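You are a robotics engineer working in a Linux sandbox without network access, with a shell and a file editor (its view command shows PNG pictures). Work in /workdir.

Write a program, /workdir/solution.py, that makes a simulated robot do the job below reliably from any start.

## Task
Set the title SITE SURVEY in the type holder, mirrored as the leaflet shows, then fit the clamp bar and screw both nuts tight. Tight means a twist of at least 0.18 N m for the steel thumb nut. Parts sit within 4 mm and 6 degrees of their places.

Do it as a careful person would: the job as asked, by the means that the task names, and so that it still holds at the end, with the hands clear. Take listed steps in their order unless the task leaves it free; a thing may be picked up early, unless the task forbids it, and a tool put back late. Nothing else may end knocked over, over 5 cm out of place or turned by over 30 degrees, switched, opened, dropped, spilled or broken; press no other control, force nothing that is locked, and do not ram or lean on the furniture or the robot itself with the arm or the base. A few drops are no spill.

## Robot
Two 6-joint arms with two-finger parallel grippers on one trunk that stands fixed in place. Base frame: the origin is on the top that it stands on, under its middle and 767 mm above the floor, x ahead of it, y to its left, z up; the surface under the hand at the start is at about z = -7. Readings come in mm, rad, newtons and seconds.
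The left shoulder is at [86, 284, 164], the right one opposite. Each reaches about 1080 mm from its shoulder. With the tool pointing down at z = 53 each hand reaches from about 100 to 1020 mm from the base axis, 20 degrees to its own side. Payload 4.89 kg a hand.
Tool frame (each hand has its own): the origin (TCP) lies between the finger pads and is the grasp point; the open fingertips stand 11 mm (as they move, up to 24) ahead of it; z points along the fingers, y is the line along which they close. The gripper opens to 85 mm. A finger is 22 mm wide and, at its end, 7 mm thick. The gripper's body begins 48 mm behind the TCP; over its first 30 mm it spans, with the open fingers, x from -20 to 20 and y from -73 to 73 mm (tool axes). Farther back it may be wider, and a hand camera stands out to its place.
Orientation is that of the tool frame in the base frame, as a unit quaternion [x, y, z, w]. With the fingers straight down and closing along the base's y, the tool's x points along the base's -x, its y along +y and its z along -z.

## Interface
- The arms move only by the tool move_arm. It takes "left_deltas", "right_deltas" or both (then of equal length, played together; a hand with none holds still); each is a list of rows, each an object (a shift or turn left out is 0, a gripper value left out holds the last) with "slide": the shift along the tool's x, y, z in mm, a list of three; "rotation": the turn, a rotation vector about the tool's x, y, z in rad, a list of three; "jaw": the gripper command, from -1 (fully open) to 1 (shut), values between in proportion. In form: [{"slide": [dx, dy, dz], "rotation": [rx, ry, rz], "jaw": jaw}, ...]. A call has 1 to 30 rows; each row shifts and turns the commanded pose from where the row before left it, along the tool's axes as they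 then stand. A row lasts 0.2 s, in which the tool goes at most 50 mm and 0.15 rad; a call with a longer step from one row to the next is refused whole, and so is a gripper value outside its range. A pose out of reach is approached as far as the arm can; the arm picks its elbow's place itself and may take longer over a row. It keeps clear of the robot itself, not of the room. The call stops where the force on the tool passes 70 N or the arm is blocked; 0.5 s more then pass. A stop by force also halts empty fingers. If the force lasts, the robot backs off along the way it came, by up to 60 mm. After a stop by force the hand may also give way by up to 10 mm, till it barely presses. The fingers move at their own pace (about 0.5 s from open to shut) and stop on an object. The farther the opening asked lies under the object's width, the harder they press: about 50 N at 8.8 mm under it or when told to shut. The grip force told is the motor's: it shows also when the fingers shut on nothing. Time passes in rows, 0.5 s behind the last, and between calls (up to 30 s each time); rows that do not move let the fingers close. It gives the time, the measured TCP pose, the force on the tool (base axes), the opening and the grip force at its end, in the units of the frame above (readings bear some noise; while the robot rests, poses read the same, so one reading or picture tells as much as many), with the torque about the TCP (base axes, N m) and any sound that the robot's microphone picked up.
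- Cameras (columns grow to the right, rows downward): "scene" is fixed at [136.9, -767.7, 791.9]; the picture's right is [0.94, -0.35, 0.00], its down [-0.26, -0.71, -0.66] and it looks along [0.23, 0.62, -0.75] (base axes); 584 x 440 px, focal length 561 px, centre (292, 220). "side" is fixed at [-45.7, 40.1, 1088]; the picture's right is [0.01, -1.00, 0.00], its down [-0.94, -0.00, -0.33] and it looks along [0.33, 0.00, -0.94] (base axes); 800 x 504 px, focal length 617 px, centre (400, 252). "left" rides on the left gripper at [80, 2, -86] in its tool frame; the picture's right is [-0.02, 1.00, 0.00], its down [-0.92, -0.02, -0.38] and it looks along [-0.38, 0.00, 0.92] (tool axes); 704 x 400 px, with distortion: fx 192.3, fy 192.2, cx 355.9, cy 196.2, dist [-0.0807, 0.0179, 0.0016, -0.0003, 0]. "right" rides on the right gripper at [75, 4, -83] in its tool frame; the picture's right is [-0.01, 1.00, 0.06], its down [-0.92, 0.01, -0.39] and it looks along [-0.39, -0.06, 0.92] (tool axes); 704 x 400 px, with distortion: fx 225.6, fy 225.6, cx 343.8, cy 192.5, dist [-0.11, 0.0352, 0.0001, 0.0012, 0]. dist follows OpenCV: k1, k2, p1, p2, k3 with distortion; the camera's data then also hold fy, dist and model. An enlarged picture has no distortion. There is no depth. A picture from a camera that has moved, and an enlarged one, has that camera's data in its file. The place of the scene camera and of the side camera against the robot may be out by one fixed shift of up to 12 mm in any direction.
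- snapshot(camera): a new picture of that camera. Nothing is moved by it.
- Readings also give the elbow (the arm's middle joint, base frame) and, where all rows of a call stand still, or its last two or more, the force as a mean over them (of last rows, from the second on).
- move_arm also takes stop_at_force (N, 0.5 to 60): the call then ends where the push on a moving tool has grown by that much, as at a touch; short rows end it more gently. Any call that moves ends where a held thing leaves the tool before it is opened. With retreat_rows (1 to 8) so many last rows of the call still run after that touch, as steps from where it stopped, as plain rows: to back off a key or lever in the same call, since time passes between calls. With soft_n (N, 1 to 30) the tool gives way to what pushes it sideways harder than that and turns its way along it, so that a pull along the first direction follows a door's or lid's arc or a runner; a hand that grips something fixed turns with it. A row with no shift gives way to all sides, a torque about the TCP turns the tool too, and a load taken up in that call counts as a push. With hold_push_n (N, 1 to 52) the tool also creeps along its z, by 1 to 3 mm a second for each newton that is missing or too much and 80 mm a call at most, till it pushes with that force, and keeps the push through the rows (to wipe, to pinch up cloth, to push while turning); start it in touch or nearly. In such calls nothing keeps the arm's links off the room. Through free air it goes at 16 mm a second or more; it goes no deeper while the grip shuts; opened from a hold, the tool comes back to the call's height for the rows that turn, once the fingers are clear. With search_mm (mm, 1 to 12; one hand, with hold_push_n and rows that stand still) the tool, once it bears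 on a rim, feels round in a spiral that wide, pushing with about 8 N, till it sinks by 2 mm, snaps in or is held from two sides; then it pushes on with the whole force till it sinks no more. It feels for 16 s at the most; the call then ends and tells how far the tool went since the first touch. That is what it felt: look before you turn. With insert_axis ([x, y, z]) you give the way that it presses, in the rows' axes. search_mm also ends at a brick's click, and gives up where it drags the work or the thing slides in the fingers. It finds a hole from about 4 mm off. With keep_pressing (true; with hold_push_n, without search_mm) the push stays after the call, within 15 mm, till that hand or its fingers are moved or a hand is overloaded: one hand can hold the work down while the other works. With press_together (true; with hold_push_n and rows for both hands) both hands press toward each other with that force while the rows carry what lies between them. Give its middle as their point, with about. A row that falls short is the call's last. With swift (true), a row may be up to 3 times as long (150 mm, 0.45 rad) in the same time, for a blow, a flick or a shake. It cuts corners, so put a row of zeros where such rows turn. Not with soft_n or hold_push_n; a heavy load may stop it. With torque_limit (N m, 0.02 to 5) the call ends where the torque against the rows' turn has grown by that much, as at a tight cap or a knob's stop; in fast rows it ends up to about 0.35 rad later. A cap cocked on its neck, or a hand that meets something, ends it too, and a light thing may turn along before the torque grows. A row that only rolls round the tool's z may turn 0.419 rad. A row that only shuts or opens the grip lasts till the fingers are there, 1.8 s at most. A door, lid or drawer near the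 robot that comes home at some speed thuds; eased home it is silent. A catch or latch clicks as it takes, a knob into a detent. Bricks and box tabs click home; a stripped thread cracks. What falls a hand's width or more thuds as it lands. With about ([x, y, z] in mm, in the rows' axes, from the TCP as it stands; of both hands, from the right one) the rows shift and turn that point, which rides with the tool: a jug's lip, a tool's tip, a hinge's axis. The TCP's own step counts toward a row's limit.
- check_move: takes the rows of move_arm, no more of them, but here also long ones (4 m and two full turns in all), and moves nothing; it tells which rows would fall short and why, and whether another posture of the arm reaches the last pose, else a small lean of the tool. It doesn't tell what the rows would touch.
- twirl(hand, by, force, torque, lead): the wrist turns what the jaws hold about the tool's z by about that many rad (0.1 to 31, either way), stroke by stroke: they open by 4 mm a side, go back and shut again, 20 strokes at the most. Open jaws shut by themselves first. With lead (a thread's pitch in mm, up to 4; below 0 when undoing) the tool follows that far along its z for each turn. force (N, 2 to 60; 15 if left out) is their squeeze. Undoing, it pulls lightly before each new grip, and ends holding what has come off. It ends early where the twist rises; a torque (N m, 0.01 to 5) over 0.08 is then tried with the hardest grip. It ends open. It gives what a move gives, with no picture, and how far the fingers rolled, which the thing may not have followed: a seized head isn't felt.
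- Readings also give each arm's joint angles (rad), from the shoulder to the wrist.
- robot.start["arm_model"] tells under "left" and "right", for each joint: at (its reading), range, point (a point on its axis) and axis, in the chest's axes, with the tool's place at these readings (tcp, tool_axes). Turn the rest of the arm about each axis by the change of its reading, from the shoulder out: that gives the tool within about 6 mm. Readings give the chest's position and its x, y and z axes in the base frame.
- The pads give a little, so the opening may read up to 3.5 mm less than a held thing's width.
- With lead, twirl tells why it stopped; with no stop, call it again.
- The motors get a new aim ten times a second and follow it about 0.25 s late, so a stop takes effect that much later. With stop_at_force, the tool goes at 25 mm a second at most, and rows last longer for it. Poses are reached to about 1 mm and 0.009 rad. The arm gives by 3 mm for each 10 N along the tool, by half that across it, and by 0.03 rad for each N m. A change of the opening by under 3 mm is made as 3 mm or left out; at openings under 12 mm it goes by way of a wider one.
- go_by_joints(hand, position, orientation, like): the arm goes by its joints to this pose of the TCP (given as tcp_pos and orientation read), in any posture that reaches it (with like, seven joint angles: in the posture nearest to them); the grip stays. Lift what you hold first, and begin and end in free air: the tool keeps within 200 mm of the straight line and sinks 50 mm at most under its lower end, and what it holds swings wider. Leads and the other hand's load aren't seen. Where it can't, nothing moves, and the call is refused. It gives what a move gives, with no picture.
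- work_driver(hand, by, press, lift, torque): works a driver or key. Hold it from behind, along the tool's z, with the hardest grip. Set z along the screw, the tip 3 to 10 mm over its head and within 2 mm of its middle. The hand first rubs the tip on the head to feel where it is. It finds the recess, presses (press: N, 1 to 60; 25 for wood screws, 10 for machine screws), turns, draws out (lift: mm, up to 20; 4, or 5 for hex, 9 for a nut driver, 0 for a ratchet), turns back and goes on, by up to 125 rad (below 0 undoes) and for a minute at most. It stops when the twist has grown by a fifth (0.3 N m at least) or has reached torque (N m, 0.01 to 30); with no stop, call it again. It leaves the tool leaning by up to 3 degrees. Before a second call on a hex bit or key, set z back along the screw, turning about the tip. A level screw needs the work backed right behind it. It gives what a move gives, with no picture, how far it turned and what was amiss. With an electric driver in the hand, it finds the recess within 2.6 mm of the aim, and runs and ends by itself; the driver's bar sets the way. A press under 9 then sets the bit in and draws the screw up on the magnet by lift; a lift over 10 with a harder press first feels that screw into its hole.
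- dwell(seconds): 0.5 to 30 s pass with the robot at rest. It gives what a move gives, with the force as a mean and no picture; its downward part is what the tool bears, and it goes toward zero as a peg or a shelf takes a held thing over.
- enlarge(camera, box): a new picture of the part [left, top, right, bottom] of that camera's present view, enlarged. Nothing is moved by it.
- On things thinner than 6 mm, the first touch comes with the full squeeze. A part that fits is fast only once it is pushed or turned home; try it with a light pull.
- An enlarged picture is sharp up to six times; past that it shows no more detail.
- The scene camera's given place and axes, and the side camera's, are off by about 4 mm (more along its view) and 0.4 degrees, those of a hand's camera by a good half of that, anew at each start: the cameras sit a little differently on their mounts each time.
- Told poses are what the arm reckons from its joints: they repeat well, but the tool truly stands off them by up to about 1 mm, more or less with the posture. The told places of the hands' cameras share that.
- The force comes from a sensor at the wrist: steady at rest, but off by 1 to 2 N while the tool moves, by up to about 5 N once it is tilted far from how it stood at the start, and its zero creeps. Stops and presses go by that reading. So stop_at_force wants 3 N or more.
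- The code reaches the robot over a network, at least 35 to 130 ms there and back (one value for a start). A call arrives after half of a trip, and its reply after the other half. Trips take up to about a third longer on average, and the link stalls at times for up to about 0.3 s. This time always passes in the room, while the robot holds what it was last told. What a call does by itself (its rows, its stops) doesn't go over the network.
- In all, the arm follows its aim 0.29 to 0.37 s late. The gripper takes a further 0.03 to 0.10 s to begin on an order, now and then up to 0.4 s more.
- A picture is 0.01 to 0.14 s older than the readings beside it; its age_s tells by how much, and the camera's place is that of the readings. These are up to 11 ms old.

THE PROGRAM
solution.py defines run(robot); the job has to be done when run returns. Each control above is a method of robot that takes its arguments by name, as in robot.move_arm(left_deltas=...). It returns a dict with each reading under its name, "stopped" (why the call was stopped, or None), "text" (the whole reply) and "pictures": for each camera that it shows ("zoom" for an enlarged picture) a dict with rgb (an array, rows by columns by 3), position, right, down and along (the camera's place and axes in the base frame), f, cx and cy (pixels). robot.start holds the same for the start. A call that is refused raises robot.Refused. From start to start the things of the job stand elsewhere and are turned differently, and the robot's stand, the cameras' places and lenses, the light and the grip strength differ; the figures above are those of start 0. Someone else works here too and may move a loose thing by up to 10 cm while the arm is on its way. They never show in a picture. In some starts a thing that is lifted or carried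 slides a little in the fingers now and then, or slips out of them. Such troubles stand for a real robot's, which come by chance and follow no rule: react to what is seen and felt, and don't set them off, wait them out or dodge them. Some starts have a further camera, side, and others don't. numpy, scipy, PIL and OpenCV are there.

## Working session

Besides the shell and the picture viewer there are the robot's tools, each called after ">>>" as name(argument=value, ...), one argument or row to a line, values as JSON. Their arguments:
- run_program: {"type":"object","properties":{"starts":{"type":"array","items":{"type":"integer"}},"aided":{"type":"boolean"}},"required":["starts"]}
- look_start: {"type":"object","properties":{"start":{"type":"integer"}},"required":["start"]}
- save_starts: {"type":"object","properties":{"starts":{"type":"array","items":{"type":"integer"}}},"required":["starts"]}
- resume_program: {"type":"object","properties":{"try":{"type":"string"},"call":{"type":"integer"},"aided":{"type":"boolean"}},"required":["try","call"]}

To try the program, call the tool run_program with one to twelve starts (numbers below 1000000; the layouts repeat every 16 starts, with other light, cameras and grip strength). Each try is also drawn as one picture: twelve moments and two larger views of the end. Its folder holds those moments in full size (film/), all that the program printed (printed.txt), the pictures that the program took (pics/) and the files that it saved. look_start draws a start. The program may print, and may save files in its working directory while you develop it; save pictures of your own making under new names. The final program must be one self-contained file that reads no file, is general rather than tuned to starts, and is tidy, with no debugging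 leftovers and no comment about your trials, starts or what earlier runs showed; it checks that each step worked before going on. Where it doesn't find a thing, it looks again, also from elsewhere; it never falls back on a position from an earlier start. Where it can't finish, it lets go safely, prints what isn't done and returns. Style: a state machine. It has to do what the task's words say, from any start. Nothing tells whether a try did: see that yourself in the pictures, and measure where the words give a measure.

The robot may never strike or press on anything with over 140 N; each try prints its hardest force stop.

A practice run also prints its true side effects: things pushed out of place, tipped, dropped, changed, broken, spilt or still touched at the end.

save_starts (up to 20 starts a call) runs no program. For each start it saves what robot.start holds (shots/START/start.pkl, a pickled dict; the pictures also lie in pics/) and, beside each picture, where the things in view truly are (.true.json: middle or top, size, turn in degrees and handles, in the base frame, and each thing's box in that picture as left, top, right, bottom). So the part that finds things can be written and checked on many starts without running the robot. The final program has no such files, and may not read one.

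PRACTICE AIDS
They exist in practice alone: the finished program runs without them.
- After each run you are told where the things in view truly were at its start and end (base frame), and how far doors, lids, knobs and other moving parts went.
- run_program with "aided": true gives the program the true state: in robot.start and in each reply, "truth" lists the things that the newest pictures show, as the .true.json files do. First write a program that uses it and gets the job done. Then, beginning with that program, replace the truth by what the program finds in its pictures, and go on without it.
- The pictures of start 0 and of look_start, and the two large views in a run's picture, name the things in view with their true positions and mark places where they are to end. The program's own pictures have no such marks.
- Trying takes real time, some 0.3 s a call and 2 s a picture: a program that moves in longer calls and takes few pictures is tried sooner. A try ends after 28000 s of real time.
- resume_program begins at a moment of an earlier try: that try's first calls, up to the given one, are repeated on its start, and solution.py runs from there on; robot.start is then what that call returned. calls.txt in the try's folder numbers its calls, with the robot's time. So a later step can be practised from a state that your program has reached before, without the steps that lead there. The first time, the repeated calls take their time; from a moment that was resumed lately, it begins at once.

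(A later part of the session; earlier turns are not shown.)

```bash
cd /workdir; cat dev/s6_job.py
```

```text
# ---------------------------------------------------------------- the job

SNUG_TORQUE, TORQUE, SLIPPERY_TORQUE = 0.12, 0.3, 0.22
PITCH, MOST_TURNS = 1.0, 10
MOST_SETBACKS, MOST_SURVEYS, MOST_PICKS = 14, 7, 16


class State(Enum):
    PREPARE = auto()
    SURVEY = auto()
    FEEL = auto()
    CHOOSE = auto()
    PICK = auto()
    PUT_DOWN = auto()
    SET_PIECE = auto()
    FIT_BAR = auto()
    PLACE_NUT = auto()
    START_NUT = auto()
    RUN_DOWN = auto()
    TIGHTEN = auto()
    VERIFY = auto()
    RECOVER = auto()
    RECHECK = auto()
    REVIEW = auto()
    GIVE_UP = auto()
    LEAVE = auto()
    END = auto()


class Job:
    """The state machine. Each state is a method that returns the next state or raises a Setback.

    part is the part in work as it was last known on the desk; load is the same part in the
    tool's frame while the fingers hold it. tally counts what has been tried for the present seat.
    """

    def __init__(self, robot):
        self.bench = Bench(robot)
        self.part = self.load = self.grasp = self.free_force = None
        self.tally = Counter()
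        self.surveys = 0
        self.felt = self.shaken = False
        self.amiss = []

    def run(self):
        state = State.PREPARE
        while state is not State.END:
            self.tally[state] += 1
            try:
                state = getattr(self, state.name.lower())()
            except Setback as setback:
                print(f"{state.name}: {setback}.")
                state = self.after_setback(state)
        undone = self.amiss + [name for name, _ in SEATS[self.bench.seated:]]
        print("Not in place: " + ", ".join(map(words_for, undone)) if undone else "The title is set and clamped.")

    def after_setback(self, state):
        self.tally["setbacks"] += 1
        self.shaken = True
        if state is State.LEAVE:
            return State.END
        if state in (State.GIVE_UP, State.REVIEW):
            return State.LEAVE
        if self.tally["setbacks"] > MOST_SETBACKS:
            return State.GIVE_UP
        return State.PREPARE if state is State.PREPARE else State.RECOVER

    @property
    def arm(self):
        return self.bench.arm

    @property
    def seat(self):
        return self.bench.seat(self.bench.seated)

    @property
    def carried(self):
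        return self.load.at(self.arm.pose @ self.load.pose)

    def over_seat(self, x, y, z):
        """The tool's pose that holds the load so far from its seat, along the holder's axes."""
        return self.seat.pose @ Pose(pos=(x, y, z)) @ self.load.pose.inverse()

    def off_seat(self, part):
        return self.seat.pose.inverse()(part.pose.pos)

    def sits(self, part):
        """Whether the part lies in the present seat."""
        off = np.abs(self.off_seat(part))
        angle = min(degrees_between(alike.pose.rot, self.seat.pose.rot) for alike in variants(part))
        if part.name == "nut":
            angle = degrees_between(part.up, Z)
        return np.all(off < (2.6, 1.6, 1.6)) and angle < 4

    def on_stud(self, part):
        off = self.off_seat(part)
        return part.name == "nut" and np.hypot(*off[:2]) < 5 and off[2] < 7 and degrees_between(part.up, Z) < 5

    def release(self):
        """Lets go of the load and backs the hand off."""
        self.part, self.load = levelled(self.carried), None
        self.arm.grip(self.grasp.width + 9)
        self.back_off()

    def back_off(self):
        """Draws the hand away along its fingers, or else straight up."""
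        for way in (-self.arm.pose.rot[:, 2], Z):
            with suppress(Setback):
                return self.arm.move(self.arm.pose.shifted(HOVER * way), step=15)

    # -------------------------------- finding the parts

    def prepare(self):
        """Draws both hands back level, under whatever hangs over the desk, and parks them."""
        self.bench.arms.reverse()
        for arm in self.bench.arms:
            arm.move(arm.pose.shifted(X * min(0.0, 400 - arm.pose.pos[0])), arm.park, opening=OPEN)
        return State.SURVEY

    def survey(self):
        """Maps the desk and looks for what is missing, each time from other stations and farther out."""
        bench = self.bench
        if self.tally[State.SURVEY] > MOST_SURVEYS:
            return State.GIVE_UP
        self.surveys += 1
        bench.scan(shift=(-30, 0, 30)[self.surveys % 3])
        margin = 50 * (self.tally[State.SURVEY] - 1)
        if bench.holder is None:
            bench.find_holder(margin)
        if bench.holder:
            bench.find_parts(margin)
        return State.CHOOSE

    def feel(self):
        self.bench.feel_holder()
        self.felt = True
        return State.CHOOSE

    def choose(self):
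        bench = self.bench
        if bench.holder and not (self.felt or bench.seated) and self.tally[State.FEEL] < 3:
            return State.FEEL
        if bench.holder and bench.seated == len(SEATS):
            return State.REVIEW
        parts = [part for part in bench.loose if bench.holder and part.name == self.seat.name]
        if not parts or self.tally[State.PICK] > 5 * self.tally[State.SURVEY] + 4:
            return State.SURVEY
        placed = [part for part in parts if self.sits(part) or self.on_stud(part)]
        self.part = placed[0] if placed else parts[0 if self.tally["setbacks"] % 4 == 3 else -1]
        if self.part.name != "nut" and self.sits(self.part):
            bench.loose.remove(self.part)
            return self.next_seat()
        return State.PICK if self.tally[State.PICK] < MOST_PICKS else State.GIVE_UP

    def next_seat(self):
        self.bench.seated += 1
        self.bench.failed_poses.clear()
        self.tally.clear()
        self.part = None
        return State.CHOOSE

    # -------------------------------- handling

    def pick(self):
        bench, part = self.bench, self.part
        grasp = self.grasp = bench.plan_grasp(part, may_shift=not self.on_stud(part))
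        arm = bench.use(grasp.arm)
        bench.travel(grasp.tool.backed(HOVER), grasp.opening)

        views = bench.pictures_of(grasp.part)
        up = np.abs(grasp.part.up)
        others = [thing for thing in bench.things_near(part.middle, 130) if thing is not part]
        seen = track(grasp.part, views, (*2 * (1 - up), *2 * up), 4 * (1 - up), 3 * up, others)
        if not sure_of(seen, views):
            raise Setback(f"the {words_for(part.name)} is not where it was")

        tool = seen.pose @ grasp.hold
        bench.failed_poses.append(tool)
        self.reach_down(tool, seen.corners[:, 2].max())
        arm.grip(grasp.width - 12)
        if not self.has_load():
            raise Setback(f"the fingers did not close on the {words_for(part.name)}")
        bench.loose.remove(part)
        self.load = replace(seen.at(arm.pose.inverse() @ seen.pose), views=())
        if grasp.rest is None and self.on_stud(seen):
            return State.RUN_DOWN
        arm.move(arm.pose.shifted(HOVER * Z), step=15)
        bench.failed_poses.pop()
        if grasp.rest is not None:
            return State.PUT_DOWN
        return {"bar": State.FIT_BAR, "nut": State.PLACE_NUT}.get(part.name, State.SET_PIECE)

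    def reach_down(self, tool, top):
        """Brings the open fingers down beside a part; for a mere shift it will do if they get under its top."""
        arm, grasp = self.arm, self.grasp
        arm.move(tool.backed(25))
        free = arm.force
        with suppress(Contact):
            arm.move(tool, step=5, stop_at_force=7)
            if arm.force[2] < free[2] + 3:
                tip, tolerance = tip_ahead(grasp.width) * Z, 0.5 if grasp.rest is None else 1.5
                return arm.settle(tool, tool.backed(2.5), tip[None], tolerance, tries=5)
        if grasp.rest is None or arm.bodies(arm.pose, arm.gap)[0].corners[:, 2].min() > top - 3.5:
            raise Setback("the fingers met something on their way down")
        arm.move(arm.pose.shifted(2 * Z))

    def has_load(self):
        return -3.5 < self.arm.gap - self.grasp.width < 2.0

    def see_load(self, views):
        """Measures how the load sits in the fingers; returns whether it is still as it was taken."""
        taken, tool, axes = self.carried, self.arm.pose, np.abs(self.load.pose.rot)
        seen = refit(taken, views, (*(1.6, 1.1, 0.4) @ axes, *(1.0, 2.0, 1.0) @ axes))
        lenience = max(0, self.tally[State.PUT_DOWN] - 1)
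        shift = abs((seen.middle - taken.middle) @ tool.rot[:, 0])
        firm = seen.score > 0.76 - 0.04 * lenience and shift < 1.3 + 0.25 * lenience
        if not firm:
            slid = taken.at(taken.pose.shifted(-4 * Z))
            angles = (0, 20, 5) if taken.name == "bar" else (0, 28, 0)
            seen = best_of([seen, locate(slid, views, (7, 1, 8) @ axes, angles @ axes)])
        if not (self.has_load() and (firm or sure_of(seen, views))):
            raise Setback(f"the {words_for(seen.name)} does not show in the fingers")
        self.load = seen.at(tool.inverse() @ seen.pose)
        return firm

    def retake(self):
        print(f"The {words_for(self.load.name)} sits badly in the fingers and is taken anew.")
        return State.PUT_DOWN

    def put_down(self):
        """Stands the load on a clear patch of the desk, to take it anew."""
        bench, arm = self.bench, self.arm
        tool = bench.plan_rest(self.load, Z if self.grasp.rest is None else self.grasp.rest)
        bench.travel(tool.shifted(HOVER * Z), load=self.load)
        placed = self.load.at(tool @ self.load.pose)
        with suppress(Setback):
            self.see_load(bench.pictures_of(self.carried))
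        if not self.has_load():
            raise Setback(f"the {words_for(self.load.name)} has left the fingers")
        bench.failed_poses.append(arm.pose)
        placed = placed.turned(swing(nearest_rest(arm, self.load, placed.up), placed.up))
        tool = placed.pose @ self.load.pose.inverse()
        arm.move(tool.shifted(16 * Z), step=5, stop_at_force=7)
        if not arm.touch(tool.shifted(-10 * Z), force=4):
            raise Setback(f"the {words_for(self.load.name)} does not meet the desk")
        bench.failed_poses.pop()
        self.release()
        bench.loose.append(self.part)
        return State.RECHECK

    def set_piece(self):
        """Lowers the piece short of the fence and of its neighbour, then slides it up to both."""
        bench, arm = self.bench, self.arm
        station = self.over_seat(0, 0, HOVER) @ Pose(pos=-40 * X)
        bench.travel(station if bench.seat_cost(arm, station) < 3 else self.over_seat(0, 0, 75), load=self.load)
        bench.track_holder([arm.picture(self.seat.middle, 55)], self.carried)
        arm.move(self.over_seat(-3, -1.3, 36))
        if not self.see_load([arm.picture(self.carried.middle, 24)]):
            return self.retake()
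        if arm.bodies(self.over_seat(0, 0, 0), self.grasp.width)[0].distance(bench.obstacles().points).min() < 0.2:
            return self.retake()

        above_stop = (FENCE_TOP - FLOOR) * self.load.scale + 2
        wide = -3.5 * min(self.tally[State.SET_PIECE], 4)
        short = -0.2 if bench.seated == len(TITLE) - 1 else wide + 0.5
        arm.move(self.over_seat(wide, -1.3, 28), self.over_seat(wide, -1.3, above_stop + 3),
                 self.over_seat(short, -1.3, above_stop), step=5, stop_at_force=9)
        arm.move(self.over_seat(short, -1.3, 6.5), self.over_seat(short, 0.3, 5.5), self.over_seat(short, 0.3, 1.2),
                 step=2, stop_at_force=9)
        for push in (0.6, 1.2, 1.8):
            if arm.touch(self.over_seat(push, 0, 0.6), force=9) or self.off_seat(self.carried)[0] > 0.1:
                break
        if self.off_seat(self.carried)[2] > 2.2:
            arm.move(self.over_seat(-1.5, 0, 5), step=2)
            raise Setback(f"the {words_for(self.load.name)} does not go down into the channel")
        self.release()
        return State.VERIFY

    def fit_bar(self):
        """Lowers the bar past the tops of the letters, then lines it up with the studs and slips it on."""
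        bench, arm = self.bench, self.arm
        bench.travel(self.over_seat(0, 0, 42), load=self.load)
        views = [arm.picture(np.vstack([body.world([[60 * end, 0, 0], [128 * end, 25, 0], [128 * end, -25, 0]])
                                        for body in (self.carried, bench.holder)]), 8) for end in (-1, 1)]
        self.see_load(views)
        bench.track_holder(views, self.carried)
        stud_height = (STUD_TOP - LEDGE) * self.load.scale
        run_up, above = (self.over_seat(0, y, stud_height + 2.5) for y in (-3, -0.1))
        arm.move(run_up.shifted(12 * Z), run_up, above, step=5, stop_at_force=9)
        arm.settle(above, run_up, self.load.world(STUDS * (1, 0, 0)), 0.4, tries=12)
        arm.touch(self.over_seat(0, 0, -0.5), force=9)
        if 2.5 < self.off_seat(self.carried)[2] < stud_height + 2:
            with suppress(Contact):
                arm.play([{}] * 3, hold_push_n=8, search_mm=2)
        if self.off_seat(self.carried)[2] > 2.5:
            raise Setback("the clamp bar does not go over the studs")
        self.release()
        return State.VERIFY

    def plan_strokes(self):
        cost, rot, stroke = self.bench.strokes(self.arm, self.seat.pose(self.grasp.hold.pos))
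        if cost == np.inf:
            raise Setback("there is no room to turn the hand")
        return rot, stroke

    def place_nut(self):
        """Sets the nut on the top of its stud."""
        bench, arm = self.bench, self.arm
        rot, _ = self.plan_strokes()

        def above_stud(height):
            top = bench.holder.world(np.r_[SEATS[bench.seated][1][:2], STUD_TOP])
            return Pose(rot, top + height * Z - rot @ self.load.pose.pos)

        bench.travel(above_stud(28), load=self.load)
        views = [arm.picture([self.carried.middle, self.seat.middle], 35)]
        firm = self.see_load(views)
        if not firm or np.hypot(*self.load.pose.pos[:2]) > 1.1 or degrees_between(self.load.up, -Z) > 3:
            return self.retake()
        bench.track_holder(views, self.carried)
        self.free_force = arm.force
        with suppress(Contact):
            arm.move(above_stud(2.5), step=5, stop_at_force=9)
            arm.settle(above_stud(2.5), above_stud(5), self.load.pose.pos[None], 0.4, tries=6)
            arm.touch(above_stud(-6), force=3.5)
        if not -4.5 < arm.pose.pos[2] - above_stud(0).pos[2] < 8:
            raise Setback("the thumb nut does not meet the stud")
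        return State.START_NUT

    def start_nut(self):
        """Turns the nut into the thread under a light push, and tries it with a light pull."""
        arm = self.arm
        _, stroke = self.plan_strokes()
        with suppress(Contact):
            arm.move(arm.pose @ Pose(turn(Z, stroke)), hold_push_n=5)
        arm.play([{"slide": [0, 0, -2.5]}] * 2)
        pull = self.free_force[2] - arm.force[2]
        arm.play([{"slide": [0, 0, 3.5]}])
        if pull < 2:
            raise Setback("the thumb nut has not caught the thread")
        return State.RUN_DOWN

    def run_down(self):
        """Runs the nut down stroke by stroke, till the wrist feels it bear on the bar."""
        arm = self.arm
        self.part, self.load = self.carried, None
        rot, stroke = self.plan_strokes()
        home = Pose(rot, self.seat.pose(self.grasp.hold.pos))
        height = min(arm.pose.pos[2] - home.pos[2], (STUD_TOP - LEDGE - BAR_THICKNESS) * self.part.scale)
        snug = False
        for turned in range(0, 360 * MOST_TURNS, stroke):
            arm.grip(self.grasp.width + 8)
            arm.move(home.shifted(max(0.0, height - PITCH * turned / 360) * Z))
            if snug:
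                return State.TIGHTEN
            snug = arm.twirl(stroke, PITCH, SNUG_TORQUE)
        raise Setback("the thumb nut does not run down")

    def tighten(self):
        """Turns the nut tight under a push, which keeps the holder from turning along; a third go asks for less."""
        tight = self.arm.twist(40, TORQUE if self.tally[State.TIGHTEN] < 3 else SLIPPERY_TORQUE, push=18)
        if not (tight and self.has_load()):
            raise Setback("the thumb nut did not come tight")
        self.arm.grip(self.grasp.width + 9)
        self.back_off()
        return State.VERIFY

    def verify(self):
        """Checks by sight that the part sits in its seat."""
        bench = self.bench
        self.part = self.seat
        bench.track_holder(bench.pictures_of(self.seat, 30), self.seat)
        seat = self.seat
        views = bench.pictures_of(seat)
        seen = track(seat, views, (2, 2, 0.3, 0.5, 0.5, 1), (4, 4, 0), (0, 0, 4), bench.things_near(seat.middle, 130))
        if not (sure_of(seen, views) and self.sits(seen)):
            raise Setback(f"the {words_for(seat.name)} does not show in its seat")
        return self.next_seat()

    # -------------------------------- setbacks, and the end

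    def recover(self):
        """Frees the hand; a part that it still holds is put down."""
        arm = self.arm
        if self.load and not self.has_load():
            fallen = self.carried
            self.part, self.load = fallen.at(fallen.pose.shifted(Z * (self.bench.desk - fallen.pose.pos[2]))), None
        if self.load:
            rise = self.bench.desk + HOVER + 10 - self.carried.corners[:, 2].min()
            arm.move(arm.pose.shifted(max(rise, 5) * Z), step=15)
            return State.PUT_DOWN
        if self.grasp and arm.gap < OPEN - 5:
            arm.grip(max(arm.gap + 4, self.grasp.opening))
        if arm.pose.pos[2] < self.bench.desk + 75:
            self.back_off()
        return State.RECHECK

    def recheck(self):
        """Looks anew at the part in work and at the holder; what is not found is left to a survey."""
        bench, part = self.bench, self.part
        if part and bench.holder:
            bench.inspect(part)
        self.part = None
        if self.shaken and bench.holder:
            bench.inspect_holder(bench.holder)
        self.shaken = False
        return State.CHOOSE

    def review(self):
        """Looks the finished work over once more."""
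        bench = self.bench
        views = bench.views_along(bench.holder) + [bench.look(bench.holder.middle, 55, [])]
        bench.track_holder(views)
        parts = bench.seated_parts()
        for part in parts:
            others = [bench.holder, *(other for other in parts if other is not part)]
            nearest = sorted(views, key=lambda view: np.linalg.norm(view.tool.pos - part.middle))[:3]
            seen = [track(part, [view], (2, 1, 0.3, 1, 1, 1), (3, 3, 0), (0, 0, 0), others) for view in nearest]
            if best_of(seen).score < 0.45:
                self.amiss.append(part.name)
        return State.LEAVE

    def give_up(self):
        if self.load and self.has_load():
            self.put_down()
        return State.LEAVE

    def leave(self):
        if self.load and self.has_load():
            drop = self.carried.corners[:, 2].min() - self.bench.desk
            self.arm.touch(self.arm.pose.shifted(-(drop + 3) * Z), force=4)
            self.release()
        self.bench.travel(self.arm.park, OPEN)
        return State.END


def run(robot):
    Job(robot).run()
```

```bash
cd /workdir; cat dev/s5_bench.py
```

```text
# ---------------------------------------------------------------- what is on the desk, and getting about on it

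SCALES = np.arange(0.88, 1.13, 0.015)
SURE_FIT = {"holder": 0.45, "bar": 0.5, "nut": 0.6}


def sure_of(body, views):
    """Whether a fitted body really is what the views show."""
    if body.name in WIDTHS:
        return body.score > 0.65 and likeness(body, views) > -0.03
    return body.score > SURE_FIT[body.name]


class Bench:
    """What the robot knows about the desk. One arm works at a time while the other is parked.

    seated counts the seats that are filled and loose lists the parts that lie about. blanks are
    places that were inspected in vain, and failed_poses those of the tool that led to a setback.
    """

    def __init__(self, robot):
        readings = dict(robot.start)
        self.arms = [Arm(robot, name, readings) for name in ("left", "right")]
        for arm, other in itertools.permutations(self.arms):
            arm.neighbour = other.links(other.park)
        self.desk = -7.0
        self.scale = None
        self.fixed = stand_points(self.arms)
        self.survey = None
        self.holder = None
        self.seated = 0
        self.loose = []
        self.blanks = []
        self.failed_poses = []

    def seat(self, index):
        """The part that belongs in this seat, as it would sit there."""
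        name, place = SEATS[index]
        return Body(name, shape_of(name), Pose(self.holder.pose.rot, self.holder.world(place)), self.scale)

    def seated_parts(self):
        return [self.seat(index) for index in range(self.seated)]

    def filled_holder(self):
        """The holder and the row in it, as one body."""
        return replace(self.holder, shape=holder_with_row(min(self.seated, len(TITLE))))

    def clamp(self):
        """The bar and the nuts, as far as they are fitted."""
        return self.seated_parts()[len(TITLE):]

    def things(self):
        return self.loose + ([self.holder, *self.seated_parts()] if self.holder else [])

    def things_near(self, point, radius):
        return [thing for thing in self.things() if thing.distance(point)[0] < radius]

    def missing(self):
        """How many of each part are still needed and not found."""
        return Counter(name for name, _ in SEATS[self.seated:]) - Counter(part.name for part in self.loose)

    def obstacles(self, things=None):
        things = self.things() if things is None else things
        return Obstacles(np.vstack([self.fixed, *(thing.points for thing in things)]), self.desk)

    def distrust(self, pose):
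        """The cost of trying a pose that is like one that failed."""
        return sum(8 * np.exp(-degrees_between(pose.rot, failed.rot) / 30 - np.linalg.norm(pose.pos - failed.pos) / 30)
                   for failed in self.failed_poses)

    # -------------------------------- moving

    def use(self, arm):
        if arm is not self.arm:
            self.travel(self.arm.park, OPEN)
            self.arm = arm
        return arm

    def routes(self, start, goal):
        """Lists of poses on the way, from the most direct to the most roundabout."""
        arm = self.arm

        def aside(pose, height, radius):
            outward = across(pose.pos - arm.base, Z)
            rise = max(0.0, self.desk + height - pose.pos[2])
            pos = pose.pos + rise * Z + unit(outward) * max(0.0, radius - np.linalg.norm(outward))
            return arm.posed(pos, pose.rot[:, 2], arm.roll(pose))

        yield []
        for height in (0, 100, 130, 180):
            middle = np.array([360, 150 * arm.side, self.desk + max(height, 80)])
            hub = [arm.posed(middle, -Z, arm.roll(pose)) for pose in (start, goal)]
            for radius, stops in ((0, []), (290, []), (350, []), (0, hub), (290, hub)):
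                yield [aside(start, height, 0), aside(start, height, radius), *stops,
                       aside(goal, height, radius), aside(goal, height, 0)]

    def travel(self, goal, opening=None, load=None):
        """Takes the working arm to the goal by a way that is clear and that it can follow."""
        arm, obstacles, start = self.arm, self.obstacles(), self.arm.pose

        def room(pose):
            return obstacles.room_to_pass(arm, pose, opening or arm.gap, load)

        enough, tight = min(14, room(start) - 1, room(goal) - 1), []
        for route in self.routes(start, goal):
            path = arm.path([*route, goal])
            if all(arm.reaches(pose, -3) for pose in path[1:]):
                least = min(map(room, path))
                if least < enough:
                    tight.append((least, path))
                elif arm.can_follow(path):
                    return arm.follow(path, opening)
        for least, path in sorted(tight, key=lambda pair: -pair[0]):
            if least > min(2, enough - 3) and arm.can_follow(path):
                return arm.follow(path, opening)
        self.failed_poses.append(goal)
        raise Setback(f"the {arm.name} arm has no clear way")

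    # -------------------------------- looking

    def scan(self, shift):
        """Maps the desk from a row of stations high above it, set off by shift (mm)."""
        views = []
        for arm in sorted(self.arms, key=lambda arm: arm is not self.arm):
            self.use(arm)
            rot = upright(-90 * arm.side, 12)
            for y in arm.side * (np.arange(510, -60, -90) + shift):
                self.travel(Pose(rot, np.array([380 - abs(shift), y, 330]) - rot @ arm.mount.pos), OPEN)
                arm.calibrate()
                for span in ((90, 400), (400, 790)):
                    views.append(arm.picture([(x, y + side, 0) for x in span for side in (-95, 95)], 0))
        self.survey = Survey(views, self.desk + 15)
        self.fixed = np.vstack([stand_points(self.arms), tall_things(self.survey)])
        self.survey.rule_out(self.fixed, 12)

    def look(self, point, radius, earlier):
        """A close view of the point, from another direction than the earlier views."""
        obstacles, options = self.obstacles(), []
        for arm, lean, height in itertools.product(self.arms, (0, 18, 34), (65, 115)):
            axis = turn(np.cross(Z, point - arm.base), lean) @ -Z
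            for roll in range(-150, 151, 30):
                pose = arm.posed(point - height * axis, axis, roll)
                sight = pose(arm.mount.pos) - point
                novelty = min([38, *(degrees_between(sight, view.eye - point) for view in earlier)])
                effort = degrees_between(arm.pose.rot, pose.rot) / 90 + lean / 8 + height / 12
                options.append((effort - novelty / 4 + self.arm_cost(arm, point), (arm, pose)))

        def surcharge(option):
            arm, pose = option
            if not arm.reaches(pose, 4):
                return np.inf
            return crowding(obstacles.room(arm, pose, OPEN) - 6) + self.distrust(pose)

        choice = cheapest(options, surcharge)
        if choice is None:
            raise Setback("no hand gets to look there")
        arm = self.use(choice[0])
        self.travel(choice[1], OPEN)
        return arm.picture(point, radius)

    def arm_cost(self, arm, point):
        beyond = -arm.side * point[1]
        return np.inf if beyond > 230 else max(0.0, beyond - 60) / 40 + 3.0 * (arm is not self.arm)

    def inspect_piece(self, guess):
        """Looks at the place from more and more sides till it is clear what piece lies there, if any."""
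        place = guess.middle
        views, others = [self.look(place, 32, [])], self.things_near(place, 40)
        while len(views) < 4:
            views.append(self.look(place, 30, views))
            piece = identify(views, place, self.scale, others)
            marks, yellow = likeness(piece, views), yellowness(piece)
            if marks < 0.2 and (piece.score < 0.38 + 0.05 * len(views) or yellow < 0.08):
                return None
            if piece.score > 0.62 and marks > 0.2 or piece.name == " " and piece.score > 0.85 and len(views) > 2:
                break
            place = (place + piece.middle) / 2
        if piece.corners[:, 2].min() < self.desk - 5 or any(other.distance(piece.middle)[0] < 2 for other in others):
            return None
        clear = piece.score > 0.76 and yellow > 0.6 if piece.name == " " else piece.score > 0.62 and marks > 0.035
        return piece if clear else replace(piece, name="unknown")

    def inspect_nut(self, guess):
        views, others = [], self.things_near(guess.middle, 40)
        for _ in range(2):
            views.append(self.look(guess.middle, 30, views))
        nut = locate(guess, views, (10, 10, 10), (4, 4, 0), others)
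        if nut.score < 0.6:
            nut = best_of([nut, locate(guess, views, (10, 10, 10), (30, 30, 0), others)])
        nut = rated(levelled(nut), views, others)
        return nut if sure_of(nut, views) else None

    def views_along(self, body):
        """Close views of both ends of the holder or the bar, or as near to them as a hand gets."""
        views = []
        for end in sorted((-1, 1), key=lambda end: -self.arm.side * body.world(end * X)[1]):
            point = body.world(body.shape.middle + 88 * end * X)
            if min(np.linalg.norm(across(point - arm.base, Z)) for arm in self.arms) < 150:
                point = body.middle
            for index in range(2):
                views.append(self.look(point, 55, views[len(views) - index:]))
        return views

    def inspect_bar(self, guess):
        views, others = self.views_along(guess), self.things_near(guess.middle, 140)
        bar = locate(guess, views, (8, 10, 12), (35, 5, 2.5), others)
        bars = [rated(bar, views, others) for bar in (bar, locate(bar, views, (50, 2, 4), (3, 1, 1), others))]
        bar = best_of(bars)
        return replace(bar, views=()) if bar.score > 0.63 else None

    def inspect_holder(self, guess):
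        """Finds the holder near the guess; the first look also settles its size and the height of the desk."""
        self.holder = guess
        views = self.views_along(guess)
        if self.scale is None:
            sizes = [search(replace(guess, scale=scale).turned(turn(Z, yaw)), views, 2.0, (10, 10, 14), (0, 0, 2.5))
                     for scale in SCALES for yaw in (0, 180)]
            fits = [locate(sized, views, (3, 3, 3), (0, 0, 1), growth=0.015) for sized in ranked(sizes)[:6]]
        else:
            for span, angle in ((24, 14), (6, 2)):
                self.holder = locate(self.filled_holder(), views, (span, span, 0), (0, 0, angle), self.clamp())
            fits = [self.holder]
        holder = best_of([rated(replace(body, shape=HOLDER_ENDS), views, self.seated_parts()) for body in fits])
        self.holder = replace(holder, shape=HOLDER, views=()) if holder.score > 0.66 else None
        if self.holder:
            self.desk, self.scale = holder.pose.pos[2], holder.scale

    def feel_holder(self):
        """Touches the holder's ledge with the shut fingers, which tells its height better than the cameras do."""
        pos = self.seat(len(TITLE)).pose.pos + tip_ahead(0) * Z
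        options = [(self.arm_cost(arm, pos) + abs(roll - arm.roll(arm.pose)) / 200, (arm, arm.posed(pos, -Z, roll)))
                   for arm in self.arms for roll in range(-150, 151, 30)]
        choice = cheapest(options, lambda option: self.seat_cost(*option))
        if choice is None:
            raise Setback("no hand gets at the holder")
        arm, tool = self.use(choice[0]), choice[1]
        self.travel(tool.backed(HOVER), OPEN)
        self.track_holder([arm.picture(self.holder.middle, 110)])
        arm.move(tool.backed(7), step=5, opening=0, stop_at_force=7)
        met = arm.touch(tool.backed(-6), force=4)
        rise = arm.pose.pos[2] - pos[2]
        arm.move(tool.backed(HOVER), step=15, opening=OPEN)
        if not met or abs(rise) > 4.5:
            raise Setback("the holder is not as high as it looks")
        self.holder = self.holder.at(self.holder.pose.shifted(rise * Z))
        self.desk += rise

    def inspect(self, guess):
        """Replaces a lead, or what is known of a loose part, by what its place shows now."""
        self.loose = [other for other in self.loose if other is not guess]
        part = {"bar": self.inspect_bar, "nut": self.inspect_nut}.get(guess.name, self.inspect_piece)(guess)
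        if part:
            part.views = tuple(view.reduced(part.middle, 2.0) for view in part.views)
            self.loose.append(part)
            self.note(part)
        else:
            self.blanks.append(guess)

    def pictures_of(self, part, margin=0):
        """Views of the part from where the hand is."""
        if part.name == "bar":
            return [self.arm.picture(part.world([[0, 0, 10], [125 * end, 0, 4]]), 16 + margin / 2) for end in (-1, 1)]
        return [self.arm.picture(part.middle, 24 + margin)]

    def track_holder(self, views, *loads):
        """Follows the holder, which is light enough to slide a little, and the end of the row in it."""
        seen = track(self.filled_holder(), views, (2, 2, 0, 0, 0, 0.7), (6, 6, 0), (0, 0, 4), [*self.clamp(), *loads])
        if not sure_of(seen, views):
            raise Setback("the holder is not where it was")
        self.holder = self.holder.at(seen.pose)
        if self.seated >= len(TITLE):
            others = [*self.seated_parts(), *loads]
            self.holder = refit(self.holder, views, (2.5, 0.6, 0, 0, 0, 0.3), others)
            studs = replace(self.holder, shape=HOLDER_STUDS)
            studs = refit(studs, views, (1.2, 1.2, 0, 0, 0, 0.3 * (len(views) > 1)), others)
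            if studs.score > 0.6:
                self.holder = self.holder.at(studs.pose)

    def leads(self, name, shape, scales, yaws, count):
        """The places where the survey shows something like this shape."""
        found, leads = [], []
        for scale in scales:
            for guess in self.survey.matches(Body(name, shape, Pose(pos=(self.desk + 3) * Z), scale), yaws, count):
                found.append(search(guess, self.survey.views_of(guess.points), 1.5, (6, 6, 12), (0, 0, 1.5)))
        for body in ranked(found):
            if all(np.hypot(*(body.middle - lead.middle)[:2]) > 15 for lead in leads):
                leads.append(body)
        return leads

    def likeliest(self, leads, count, margin):
        """The best leads within a margin of the desk's middle; those that were followed in vain count less."""

        def merit(lead):
            vain = sum(blank.name == lead.name and np.hypot(*(blank.middle - lead.middle)[:2]) < 15
                       for blank in self.blanks)
            return lead.score * 0.7 ** (vain + (off_middle(lead.middle) > 0))

        return sorted((lead for lead in leads if off_middle(lead.middle) <= margin), key=merit, reverse=True)[:count]

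    def find_holder(self, margin):
        scales = [self.scale] if self.scale else SCALES[::2]
        for lead in self.likeliest(self.leads("holder", HOLDER, scales, range(0, 360, 3), 4), 2, margin):
            self.inspect_holder(lead.at(lead.pose.shifted((self.desk - lead.pose.pos[2]) * Z)))
            if self.holder:
                return
            self.blanks.append(lead)

    def find_parts(self, margin):
        """Follows the survey's leads to the bar, the nuts and the type pieces that are still missing."""
        scales, pieces_missing = [self.scale], set(TITLE) & set(self.missing())
        if pieces_missing:
            self.loose = [part for part in self.loose if part.name != "unknown"]
        for thing in self.things():
            self.note(thing)
        if "bar" in self.missing():
            self.follow_up(self.likeliest(self.leads("bar", BAR, scales, range(0, 180, 2), 6), 2, margin), {"bar"})
        if "nut" in self.missing():
            self.follow_up(self.likeliest(self.leads("nut", NUT, scales, [0], 24), 6, margin), {"nut"})
        if pieces_missing:
            spots = [spot for spot in self.survey.brass_spots(0.27) if not off_middle(spot.middle)]
            self.follow_up(sorted(spots, key=lambda spot: -self.arm.side * spot.middle[1]))
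            self.follow_up(self.likeliest(self.survey.brass_spots(0.12), 8 if margin else 3, margin), set(TITLE))

    def follow_up(self, leads, wanted=None):
        """Inspects the leads, all of them or till nothing of what is wanted is missing."""
        for lead in leads:
            if wanted and not wanted & set(self.missing()):
                return
            try:
                if lead.name != "unknown" or self.survey.has_brass(lead.middle):
                    self.inspect(lead)
            except Setback as setback:
                print(f"A place could not be inspected: {setback}.")

    def note(self, thing):
        """Keeps a thing that is known from turning up as a lead."""
        if thing is not self.holder:
            self.survey.rule_out(np.vstack([thing.points, (thing.points + thing.middle) / 2]), 6)

    # -------------------------------- choosing

    def seat_cost(self, arm, tool):
        """The cost of working at the holder with the tool at this pose."""
        if not all(arm.reaches(pose, 4) for pose in (tool, tool.backed(HOVER))):
            return np.inf
        return crowding(self.obstacles([]).room(arm, tool, 35))

    def strokes(self, arm, pos):
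        """The roomiest way to turn a nut with the tool at pos: its cost, where a stroke starts and its degrees."""
        costs = {yaw: self.seat_cost(arm, Pose(upright(yaw), pos)) for yaw in range(0, 360, 10)}
        options = [(max(costs[(yaw - by) % 360] for by in range(-20, stroke + 30, 10)) + extra
                    + abs(arm.roll(Pose(upright(yaw), pos)) - arm.roll(arm.pose)) / 400, upright(yaw), stroke)
                   for yaw in costs for stroke, extra in ((130, 0), (90, 2), (50, 5))]
        return min(options, key=lambda option: option[0])

    def grasps(self, part):
        """The ways to take the part toward the next seat, each with a cost."""
        seat, options = self.seat(self.seated), []
        holds, width = seating_holds(part)
        pairs = list(itertools.product(self.arms, holds))
        costs = [self.strokes(arm, seat.pose(hold.pos))[0] if part.name == "nut"
                 else self.seat_cost(arm, seat.pose @ hold) for arm, hold in pairs]
        for (arm, hold), cost in zip(pairs, costs):
            if cost < np.inf and degrees_between(part.up, Z) < 45:
                options += [(cost - min(costs), Grasp(arm, alike, hold, width, width)) for alike in variants(part)]
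        for arm, (rest, steps) in itertools.product(self.arms, rests_of(part)):
            options += [(5 * steps + cost, Grasp(arm, part, hold, width, width, rest))
                        for hold, width, cost in shifting_holds(arm, part, rest)]
        return [(cost + extra, replace(grasp, opening=grasp.width + play))
                for cost, grasp in options for play, extra in ((14, 0.0), (6, 1.0))]

    def grasp_cost(self, grasp, obstacles):
        """The cost of getting the hand to the grasp."""
        arm, tool, hover = grasp.arm, grasp.tool, grasp.tool.backed(HOVER)
        if not (arm.reaches(tool, 4) and arm.reaches(hover, 4)):
            return np.inf
        if arm.bodies(tool, grasp.opening)[0].corners[:, 2].min() < self.desk:
            return np.inf
        stages = (hover, grasp.opening), (tool, grasp.opening), (tool, grasp.width)
        room = min(obstacles.room(arm, pose, gap) for pose, gap in stages)
        return crowding(room) + self.distrust(tool) + self.distrust(hover)

    def plan_grasp(self, part, may_shift):
        obstacles = self.obstacles([thing for thing in self.things() if thing is not part])
        options = [(cost + self.arm_cost(grasp.arm, part.middle) / 2, grasp) for cost, grasp in self.grasps(part)
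                   if may_shift or grasp.rest is None]
        grasp = cheapest(options, lambda grasp: self.grasp_cost(grasp, obstacles) + 6 * roughness(grasp))
        if grasp is None:
            raise Setback(f"no hand gets at the {words_for(part.name)}")
        return grasp

    def plan_rest(self, load, rest):
        """The tool's pose that puts the load on a clear patch of the desk, with the axis rest up.

        The patch and the turn are such that the next grasp there takes the part a step further.
        """
        arm, obstacles, options = self.arm, self.obstacles(), []
        lying = load.at(Pose(swing(nearest_rest(arm, load, rest), Z)))
        lying = lying.at(lying.pose.shifted(-np.r_[lying.middle[:2], lying.corners[:, 2].min()]))
        onward = [grasp for cost, grasp in self.grasps(lying) if grasp.opening > grasp.width + 10
                  and (cost < 2 if rest[2] > 0.7 else grasp.rest[2] > 0.7)]
        spots = at_height(grid(20, 140, 400) + (360, 0), self.desk)
        spots = spots[(np.linalg.norm(across(spots - arm.base, Z), axis=1) > 295) & (arm.side * spots[:, 1] > -120)]
        for yaw in range(0, 360, 30):
            turned = lying.at(Pose(turn(Z, yaw)) @ lying.pose)
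            outline = spots[:, None] + turned.points[::7]
            tool = turned.pose @ load.pose.inverse()
            apart = obstacles.tree.query(outline)[0].min(1)
            effort = np.linalg.norm(spots - arm.pose.pos, axis=1) + degrees_between(tool.rot, arm.pose.rot)
            costs = 12 * self.survey.untidiness(outline).max(1) + 40 * np.exp(-apart / 14) + effort / 200
            options += [(cost, tool.shifted(spot)) for cost, spot in zip(costs, spots)]

        def leads_on(grasp, place):
            grasp = replace(grasp, part=grasp.part.at(place @ grasp.part.pose))
            return (self.arm_cost(grasp.arm, place.pos) < 5 and grasp.arm.reaches(grasp.tool, 14)
                    and self.grasp_cost(grasp, obstacles) < 1)

        def surcharge(tool):
            poses = tool, tool.shifted(HOVER * Z), tool.backed(HOVER)
            if not all(arm.reaches(pose, 10) for pose in poses):
                return np.inf
            cost = crowding(min(obstacles.room(arm, pose, arm.gap + 14) for pose in poses) - 6)
            place = tool @ load.pose @ lying.pose.inverse()
            if cost < np.inf and onward and not any(leads_on(grasp, place) for grasp in onward):
                cost += 4
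            return cost + self.distrust(poses[1]) + (abs(arm.roll(tool) - arm.roll(arm.pose)) > 190)

        tool = cheapest(options, surcharge)
        if tool is None:
            raise Setback("there is no clear patch to put a part on")
        return tool
```

```bash
cd /workdir; cat dev/s3_arm.py; for r in runs/034*; do echo == $r; grep -A12 '  *FEEL' $r/trace.txt | grep -E 'touch|track|!!' | cut -c1-170 | head -6; grep ' tq' $r/trace.txt | awk '{printf "%s ",$3}'; echo; done
```

```text
# ---------------------------------------------------------------- the arms

OPEN = 85.0
ROW_MM, ROW_DEGREES, ROWS_PER_CALL = 45.0, 8.2, 30
UPPER_ARM, FOREARM, WRIST_LENGTH, TOOL_LENGTH = 425.0, 392.0, 100.0, 242.0
JOINT_RADIUS, LINK_RADIUS = 62.0, 84.0
LEAST_SPAN, MOST_SPAN, MOST_ROLL = 163.0, 790.0, 166.0


class Setback(Exception):
    """A step did not work out; the state machine decides how to go on."""


class Contact(Setback):
    """A move ended early against something."""


def upright(yaw, lean=0.0):
    """The tool pointing down, turned by yaw about the vertical and leant about its own y."""
    return turn(Z, yaw) @ DOWN @ turn(Y, lean)


def rows_along(path):
    deltas = [a.inverse() @ b for a, b in zip(path, path[1:])]
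    return [{"slide": delta.pos.tolist(), "rotation": rotvec(delta.rot).tolist()} for delta in deltas]


class Arm:
    """One arm with its gripper and its camera.

    readings is shared by both arms. aim is the pose that the motors are told to hold, and
    neighbour holds points along the other arm as it is parked.
    """

    def __init__(self, robot, name, readings):
        self.robot, self.name, self.readings = robot, name, readings
        self.side = 1 if name == "left" else -1
        model = robot.start["arm_model"][name]
        self.base = np.add(model["point"][0], robot.start["chest position"])
        self.sideways = abs(np.subtract(model["tcp"], model["point"][0]) @ model["axis"][1])
        self.park = Pose(DOWN, (330, 450 * self.side, 300))
        self.aim, self.neighbour = self.pose, None
        self.lens = robot.start["pictures"][name]
        self.told_mount = self.pose.inverse() @ camera_pose(self.lens)
        self.mount, self.mount_score = self.told_mount, 0.0

    def read(self, what):
        return np.array(self.readings[f"{self.name}_{what}"], float)

    @property
    def pose(self):
        return Pose(Rotation.from_quat(self.read("orientation")).as_matrix(), self.read("tcp_pos"))

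    @property
    def gap(self):
        return float(self.read("finger_gap"))

    @property
    def force(self):
        return self.read("force")

    def joints(self, pos, axis):
        """The three wrist joints from the hand inward, and the shoulder, for a tool at pos along axis."""
        last = pos - TOOL_LENGTH * axis
        reach = (last - self.base)[:2]
        offset = np.degrees(np.arcsin(min(1.0, self.sideways / np.linalg.norm(reach))))
        left = turn(Z, heading(reach) + self.side * offset) @ Y
        middle, aside = last - WRIST_LENGTH * unit(np.cross(axis, left)), self.side * self.sideways * left
        return np.array([last, middle, middle + aside, self.base - aside])

    def links(self, pose):
        """Points along the middle of the whole arm."""
        last, middle, first, shoulder = self.joints(pose.pos, pose.rot[:, 2])
        span, out = np.linalg.norm(first - self.base), unit(first - self.base)
        along = (UPPER_ARM ** 2 - FOREARM ** 2 + span ** 2) / (2 * span)
        upper = along * out + np.sqrt(UPPER_ARM ** 2 - along ** 2) * unit(across(Z, out))
        chain = [self.base, shoulder, shoulder + upper, self.base + upper, first, middle, last, pose.pos]
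        return np.vstack([np.linspace(a, b, 10) for a, b in zip(chain, chain[1:])])

    def posed(self, pos, axis, roll):
        """The pose of the tool along the axis, with the last joint at this angle."""
        last, middle = self.joints(pos, axis)[:2]
        x = unit(middle - last)
        return Pose(np.c_[x, np.cross(axis, x), axis] @ turn(Z, -roll), pos)

    def roll(self, pose):
        return -heading(pose.rot[:, 0] @ self.posed(pose.pos, pose.rot[:, 2], 0).rot)

    def reaches(self, pose, spare=0.0):
        """Whether the arm gets to the pose without folding up, stretching out or winding up its wrist."""
        span = np.linalg.norm(self.joints(pose.pos, pose.rot[:, 2])[2] - self.base)
        return LEAST_SPAN + spare < span < MOST_SPAN - spare and abs(self.roll(pose)) < MOST_ROLL - spare

    def bodies(self, pose, gap, load=None):
        """The hand, its camera and its load (tool frame), with the tool at the pose."""
        bodies = [Body("hand", gripper_shape(round(gap)), pose), Body("camera", CAMERA_HOUSING, pose @ self.mount)]
        return bodies + ([load.at(pose @ load.pose)] if load else [])

    def path(self, goals, step=ROW_MM):
        """Poses a row apart, along straight lines from the present aim through the goals."""
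        path = [self.aim]
        for goal in goals:
            ends = [np.r_[pose.pos, pose.rot[:, 2], self.roll(pose)] for pose in (path[-1], goal)]
            if len(path) > 1 and np.allclose(*ends):
                continue
            count = int(abs(ends[1][6] - ends[0][6]) / 90)
            excess = 1.001
            while excess > 1:
                count = int(count * excess) + 1
                leg = [self.posed(v[:3], unit(v[3:6]), v[6]) for v in np.linspace(*ends, count + 1)]
                excess = max(max(np.linalg.norm(b.pos - a.pos) / step, degrees_between(a.rot, b.rot) / ROW_DEGREES)
                             for a, b in zip(leg, leg[1:]))
                if count > 200:
                    raise Setback("the way leads through a dead point of the wrist")
            path += leg[1:]
        return path

    def call(self, control, **arguments):
        try:
            reply = getattr(self.robot, control)(**arguments)
        except self.robot.Refused as refusal:
            raise Setback(f"{control} was refused: {refusal}") from None
        self.readings.update(reply)
        if reply.get("stopped") or "hold_push_n" in arguments:
            self.aim = self.pose
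        return reply

    def play(self, rows, **options):
        for first in range(0, len(rows), ROWS_PER_CALL):
            reply = self.call("move_arm", **{f"{self.name}_deltas": rows[first:first + ROWS_PER_CALL]}, **options)
            if reply["stopped"]:
                raise Contact(f"the {self.name} arm stopped: {reply['stopped']}")

    def can_follow(self, path):
        picks = np.unique(np.linspace(0, len(path) - 1, ROWS_PER_CALL).round().astype(int))
        reply = self.call("check_move", **{f"{self.name}_deltas": rows_along([path[i] for i in picks])})
        return f"{self.name} hand would fall short" not in reply

    def follow(self, path, opening=None, **options):
        rows = rows_along(path)
        if opening is not None:
            rows[0]["jaw"] = 1 - 2 * opening / OPEN
        self.play(rows, **options)
        miss = path[-1].inverse() @ self.pose
        share = np.clip(max(np.linalg.norm(miss.pos), degrees_between(miss.rot, np.eye(3))) / 2.5, 0.3, 1)
        self.aim = path[-1] @ Pose(from_rotvec(share * rotvec(miss.rot)), share * miss.pos)
        if np.linalg.norm(miss.pos) > 10 or degrees_between(miss.rot, np.eye(3)) > 4:
            raise Setback(f"the {self.name} arm fell short of its goal")

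    def move(self, *goals, step=ROW_MM, **options):
        self.follow(self.path(goals, step), **options)

    def settle(self, goal, run_up, points, tolerance, tries):
        """Comes in from run_up again until the points (tool frame) land within tolerance across the tool."""
        for _ in range(tries):
            miss = goal.inverse()(self.pose(points)) - points
            if np.abs(miss[:, :2]).max() < tolerance and np.abs(miss[:, 2]).mean() < 1.0:
                return
            self.move(run_up, goal, stop_at_force=10)
            tolerance *= 1.05

    def touch(self, goal, force):
        """Creeps toward the goal till something pushes back with this force; returns whether it did."""
        try:
            self.move(goal, step=1.2, stop_at_force=force)
        except Contact:
            return True
        return False

    def twirl(self, degrees, pitch, torque):
        """Takes what is between the fingers a stroke down its thread; returns whether that met with resistance."""
        reply = self.call("twirl", hand=self.name, by=float(np.radians(degrees)), lead=pitch, torque=torque)
        self.aim = self.pose
        return bool(reply["stopped"])

    def twist(self, degrees, torque, push):
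        """Grips, pushes and turns in small steps; returns whether the torque was read twice within so many degrees."""
        zero, count = self.read("ft_torque")[2], 0
        self.grip(0)
        self.play([{}] * 5, hold_push_n=push)
        while degrees > 0 and count < 2:
            self.play([{"rotation": [0, 0, float(np.radians(2))]}])
            count += int(self.read("ft_torque")[2] - zero > torque)
            degrees -= 2
        self.play([{}] * 5, hold_push_n=1)
        return count == 2

    def grip(self, opening):
        self.play([{"jaw": 1 - 2 * float(np.clip(opening, 0, OPEN)) / OPEN}, {}])

    def picture(self, points, margin):
        """An enlarged picture that shows the points, with so many mm around them."""
        lens, local = self.lens, (self.pose @ self.mount).inverse()(np.atleast_2d(points))
        tangents = np.vstack([(local[:, :2] + m) / np.maximum(local[:, 2:], 30) for m in (-margin, margin)])
        low, high = np.clip([tangents.min(0), tangents.max(0)], -1.5, 1.5)
        rim = (low + high + np.array([[-1, 0], [0, -1], [1, 0], [0, 1]]) * (high - low)) / 2
        matrix = np.array([[lens["f"], 0, lens["cx"]], [0, lens.get("fy", lens["f"]), lens["cy"]], Z])
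        distortion = np.array(lens.get("dist", np.zeros(5)), float)
        pixels = cv2.projectPoints(at_height(rim, 1.0), np.zeros(3), np.zeros(3), matrix, distortion)[0][:, 0]
        whole = np.array(lens["rgb"].shape[1::-1])
        size = whole * np.clip((np.ptp(pixels, axis=0) / whole).max(), 1 / 6, 1)
        corner = np.clip((pixels.min(0) + pixels.max(0) - size) / 2, 0, whole - size)
        box = [int(round(v)) for v in (*corner, *(corner + size))]
        picture = self.call("enlarge", camera=self.name, box=box)["pictures"]["zoom"]
        return View(picture, camera_pose(picture) @ self.told_mount.inverse(), self.mount, self.gap)

    def calibrate(self):
        """Corrects the camera's place on the tool by the open fingers, unless that is done."""
        if self.mount_score < 0.88:
            views = [self.picture(self.pose([[11, 46 * s, -20], [0, 46 * s, 20]]), 8) for s in (-1, 1)]
            mount, score = true_mount(views, self.gap)
            if score > max(self.mount_score, 0.5):
                self.mount, self.mount_score = mount, score
== runs/034_start1042
 245.1   track #30 [76] 'holder' 0.59 [-1.64  0.11  0.    0.   -0.   -0.31]
 250.1   touch True [0.22 0.15 5.48] [ 0.4 -0.5  1.6]
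 254.9   track #31 [77] 'S' 1.00 [-0.65  0.47 -0.   -0.    0.   -3.96] 0.23
-0.11 0.27 0.07 -0.09 -0.06 0.29 0.11 0.39 0.28 0.52 -0.18 
== runs/034_start1044
 343.5   track #34 [82] 'holder' 0.45 [-0.34  0.49 -0.    0.   -0.    0.21]
 343.5 !! FEEL: the holder is not where it was.
 356.8   track #38 [87] 'holder' 0.43 [-0.47  0.52  0.    0.   -0.   -0.17]
 356.8 !! FEEL: the holder is not where it was.
 375.4   track #42 [92] 'holder' 0.35 [ 0.11  0.01  0.   -0.   -0.    0.04]
 375.4 !! FEEL: the holder is not where it was.

== runs/034_start1045
 263.2   track #30 [76] 'holder' 0.40 [ 0.55  1.4   0.    0.   -0.   -0.21]
 263.2 !! FEEL: the holder is not where it was.
 276.5   track #34 [81] 'holder' 0.47 [-0.95 -0.73 -0.   -0.   -0.   -0.25]
 281.4   touch True [ 0.11 -0.05  5.98] [ 0.3  0.1 -0.1]
0.19 0.38 0.47 0.32 
== runs/034_start1046
 270.2   track #27 [73] 'holder' 0.34 [ 0.84 -1.57  0.   -0.   -0.   -0.16]
 270.2 !! FEEL: the holder is not where it was.
 289.2   track #31 [78] 'holder' 0.48 [-0.38  0.02  0.    0.   -0.    0.15]
 294.8   touch True [ 0.01 -0.43  4.29] [-1.4  0.  -0.1]
 300.0   track #32 [79] 'S' 0.93 [ 0.01  0.27 -0.    0.    0.   -0.02] 0.42
0.00 0.12 0.30 0.25 0.22 0.37 0.19 
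== runs/034_start1047
 255.8   track #28 [75] 'holder' 0.59 [ 0.31  0.31  0.    0.   -0.    0.11]
 260.8   touch True [-0.31  0.22  5.83] [0.6 0.1 0.6]
 265.6   track #29 [76] 'S' 0.95 [ 0.07 -0.26 -0.   -0.    0.    0.11] 0.33
0.16 0.06 0.11 0.19 0.20 0.25 0.28 0.44 0.25 0.32 0.54 0.16 
== runs/034_start1048
 263.9   track #28 [74] 'holder' 0.39 [ 0.48  0.17  0.   -0.   -0.    0.33]
 263.9 !! FEEL: the holder is not where it was.
 277.2   track #32 [79] 'holder' 0.39 [ 0.07  0.11  0.   -0.    0.    0.14]
 277.2 !! FEEL: the holder is not where it was.
 290.6   track #36 [84] 'holder' 0.37 [0.37 0.25 0.   0.   0.   0.06]
 290.6 !! FEEL: the holder is not where it was.
-0.06 0.14 0.16 0.12 0.10 0.08 0.12 0.22 0.26 0.24 0.33 0.34 0.23 
== runs/034_start1052
 324.4   track #30 [78] 'holder' 0.46 [-1.25 -0.49  0.    0.    0.   -0.25]
 329.5   touch True [ 0.35 -0.21  5.98] [0.2 0.2 1.5]
 336.8   track #31 [79] 'S' 0.97 [ 0.32  0.1  -0.    0.   -0.    0.2 ] 0.56
0.00 0.22 0.20 0.14 0.29 0.29 0.24 0.31 0.42 0.42 0.33 
== runs/034_start1054
 267.7   track #30 [77] 'holder' 0.54 [-0.36  0.86  0.   -0.   -0.    0.04]
 272.7   touch True [ 0.06 -0.12  5.66] [ 0.8 -1.   1.4]
 276.5   track #31 [78] 'S' 0.96 [-0.59 -0.13 -0.   -0.   -0.   -0.11] 0.30
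0.12 0.02 -0.03 0.08 0.18 0.04 0.30 0.07 0.09 0.00 0.03 0.18 0.44 0.19 0.20 0.48 0.27 
== runs/034_start1055
 214.5   track #27 [73] 'holder' 0.51 [-0.09 -0.63  0.    0.   -0.    0.05]
 219.6   touch True [0.09 0.3  5.2 ] [-1.1  0.1  0.9]
 223.8   track #28 [74] 'S' 0.99 [-0.01  0.02 -0.    0.   -0.   -0.3 ] 0.55
-0.05 0.07 0.07 0.09 0.18 0.29 0.34 0.26 0.37 0.08 
== runs/034_start1070
 276.4   track #28 [74] 'holder' 0.34 [ 1.64  0.36 -0.   -0.   -0.   -0.16]
 276.4 !! FEEL: the holder is not where it was.
 295.5   track #32 [79] 'holder' 0.44 [-1.29 -0.54  0.   -0.    0.   -0.17]
 295.5 !! FEEL: the holder is not where it was.
 309.3   track #36 [84] 'holder' 0.38 [-1.17  0.9   0.   -0.   -0.   -0.05]
 309.3 !! FEEL: the holder is not where it was.
-0.10 0.30 0.35 0.38 -0.02 
```

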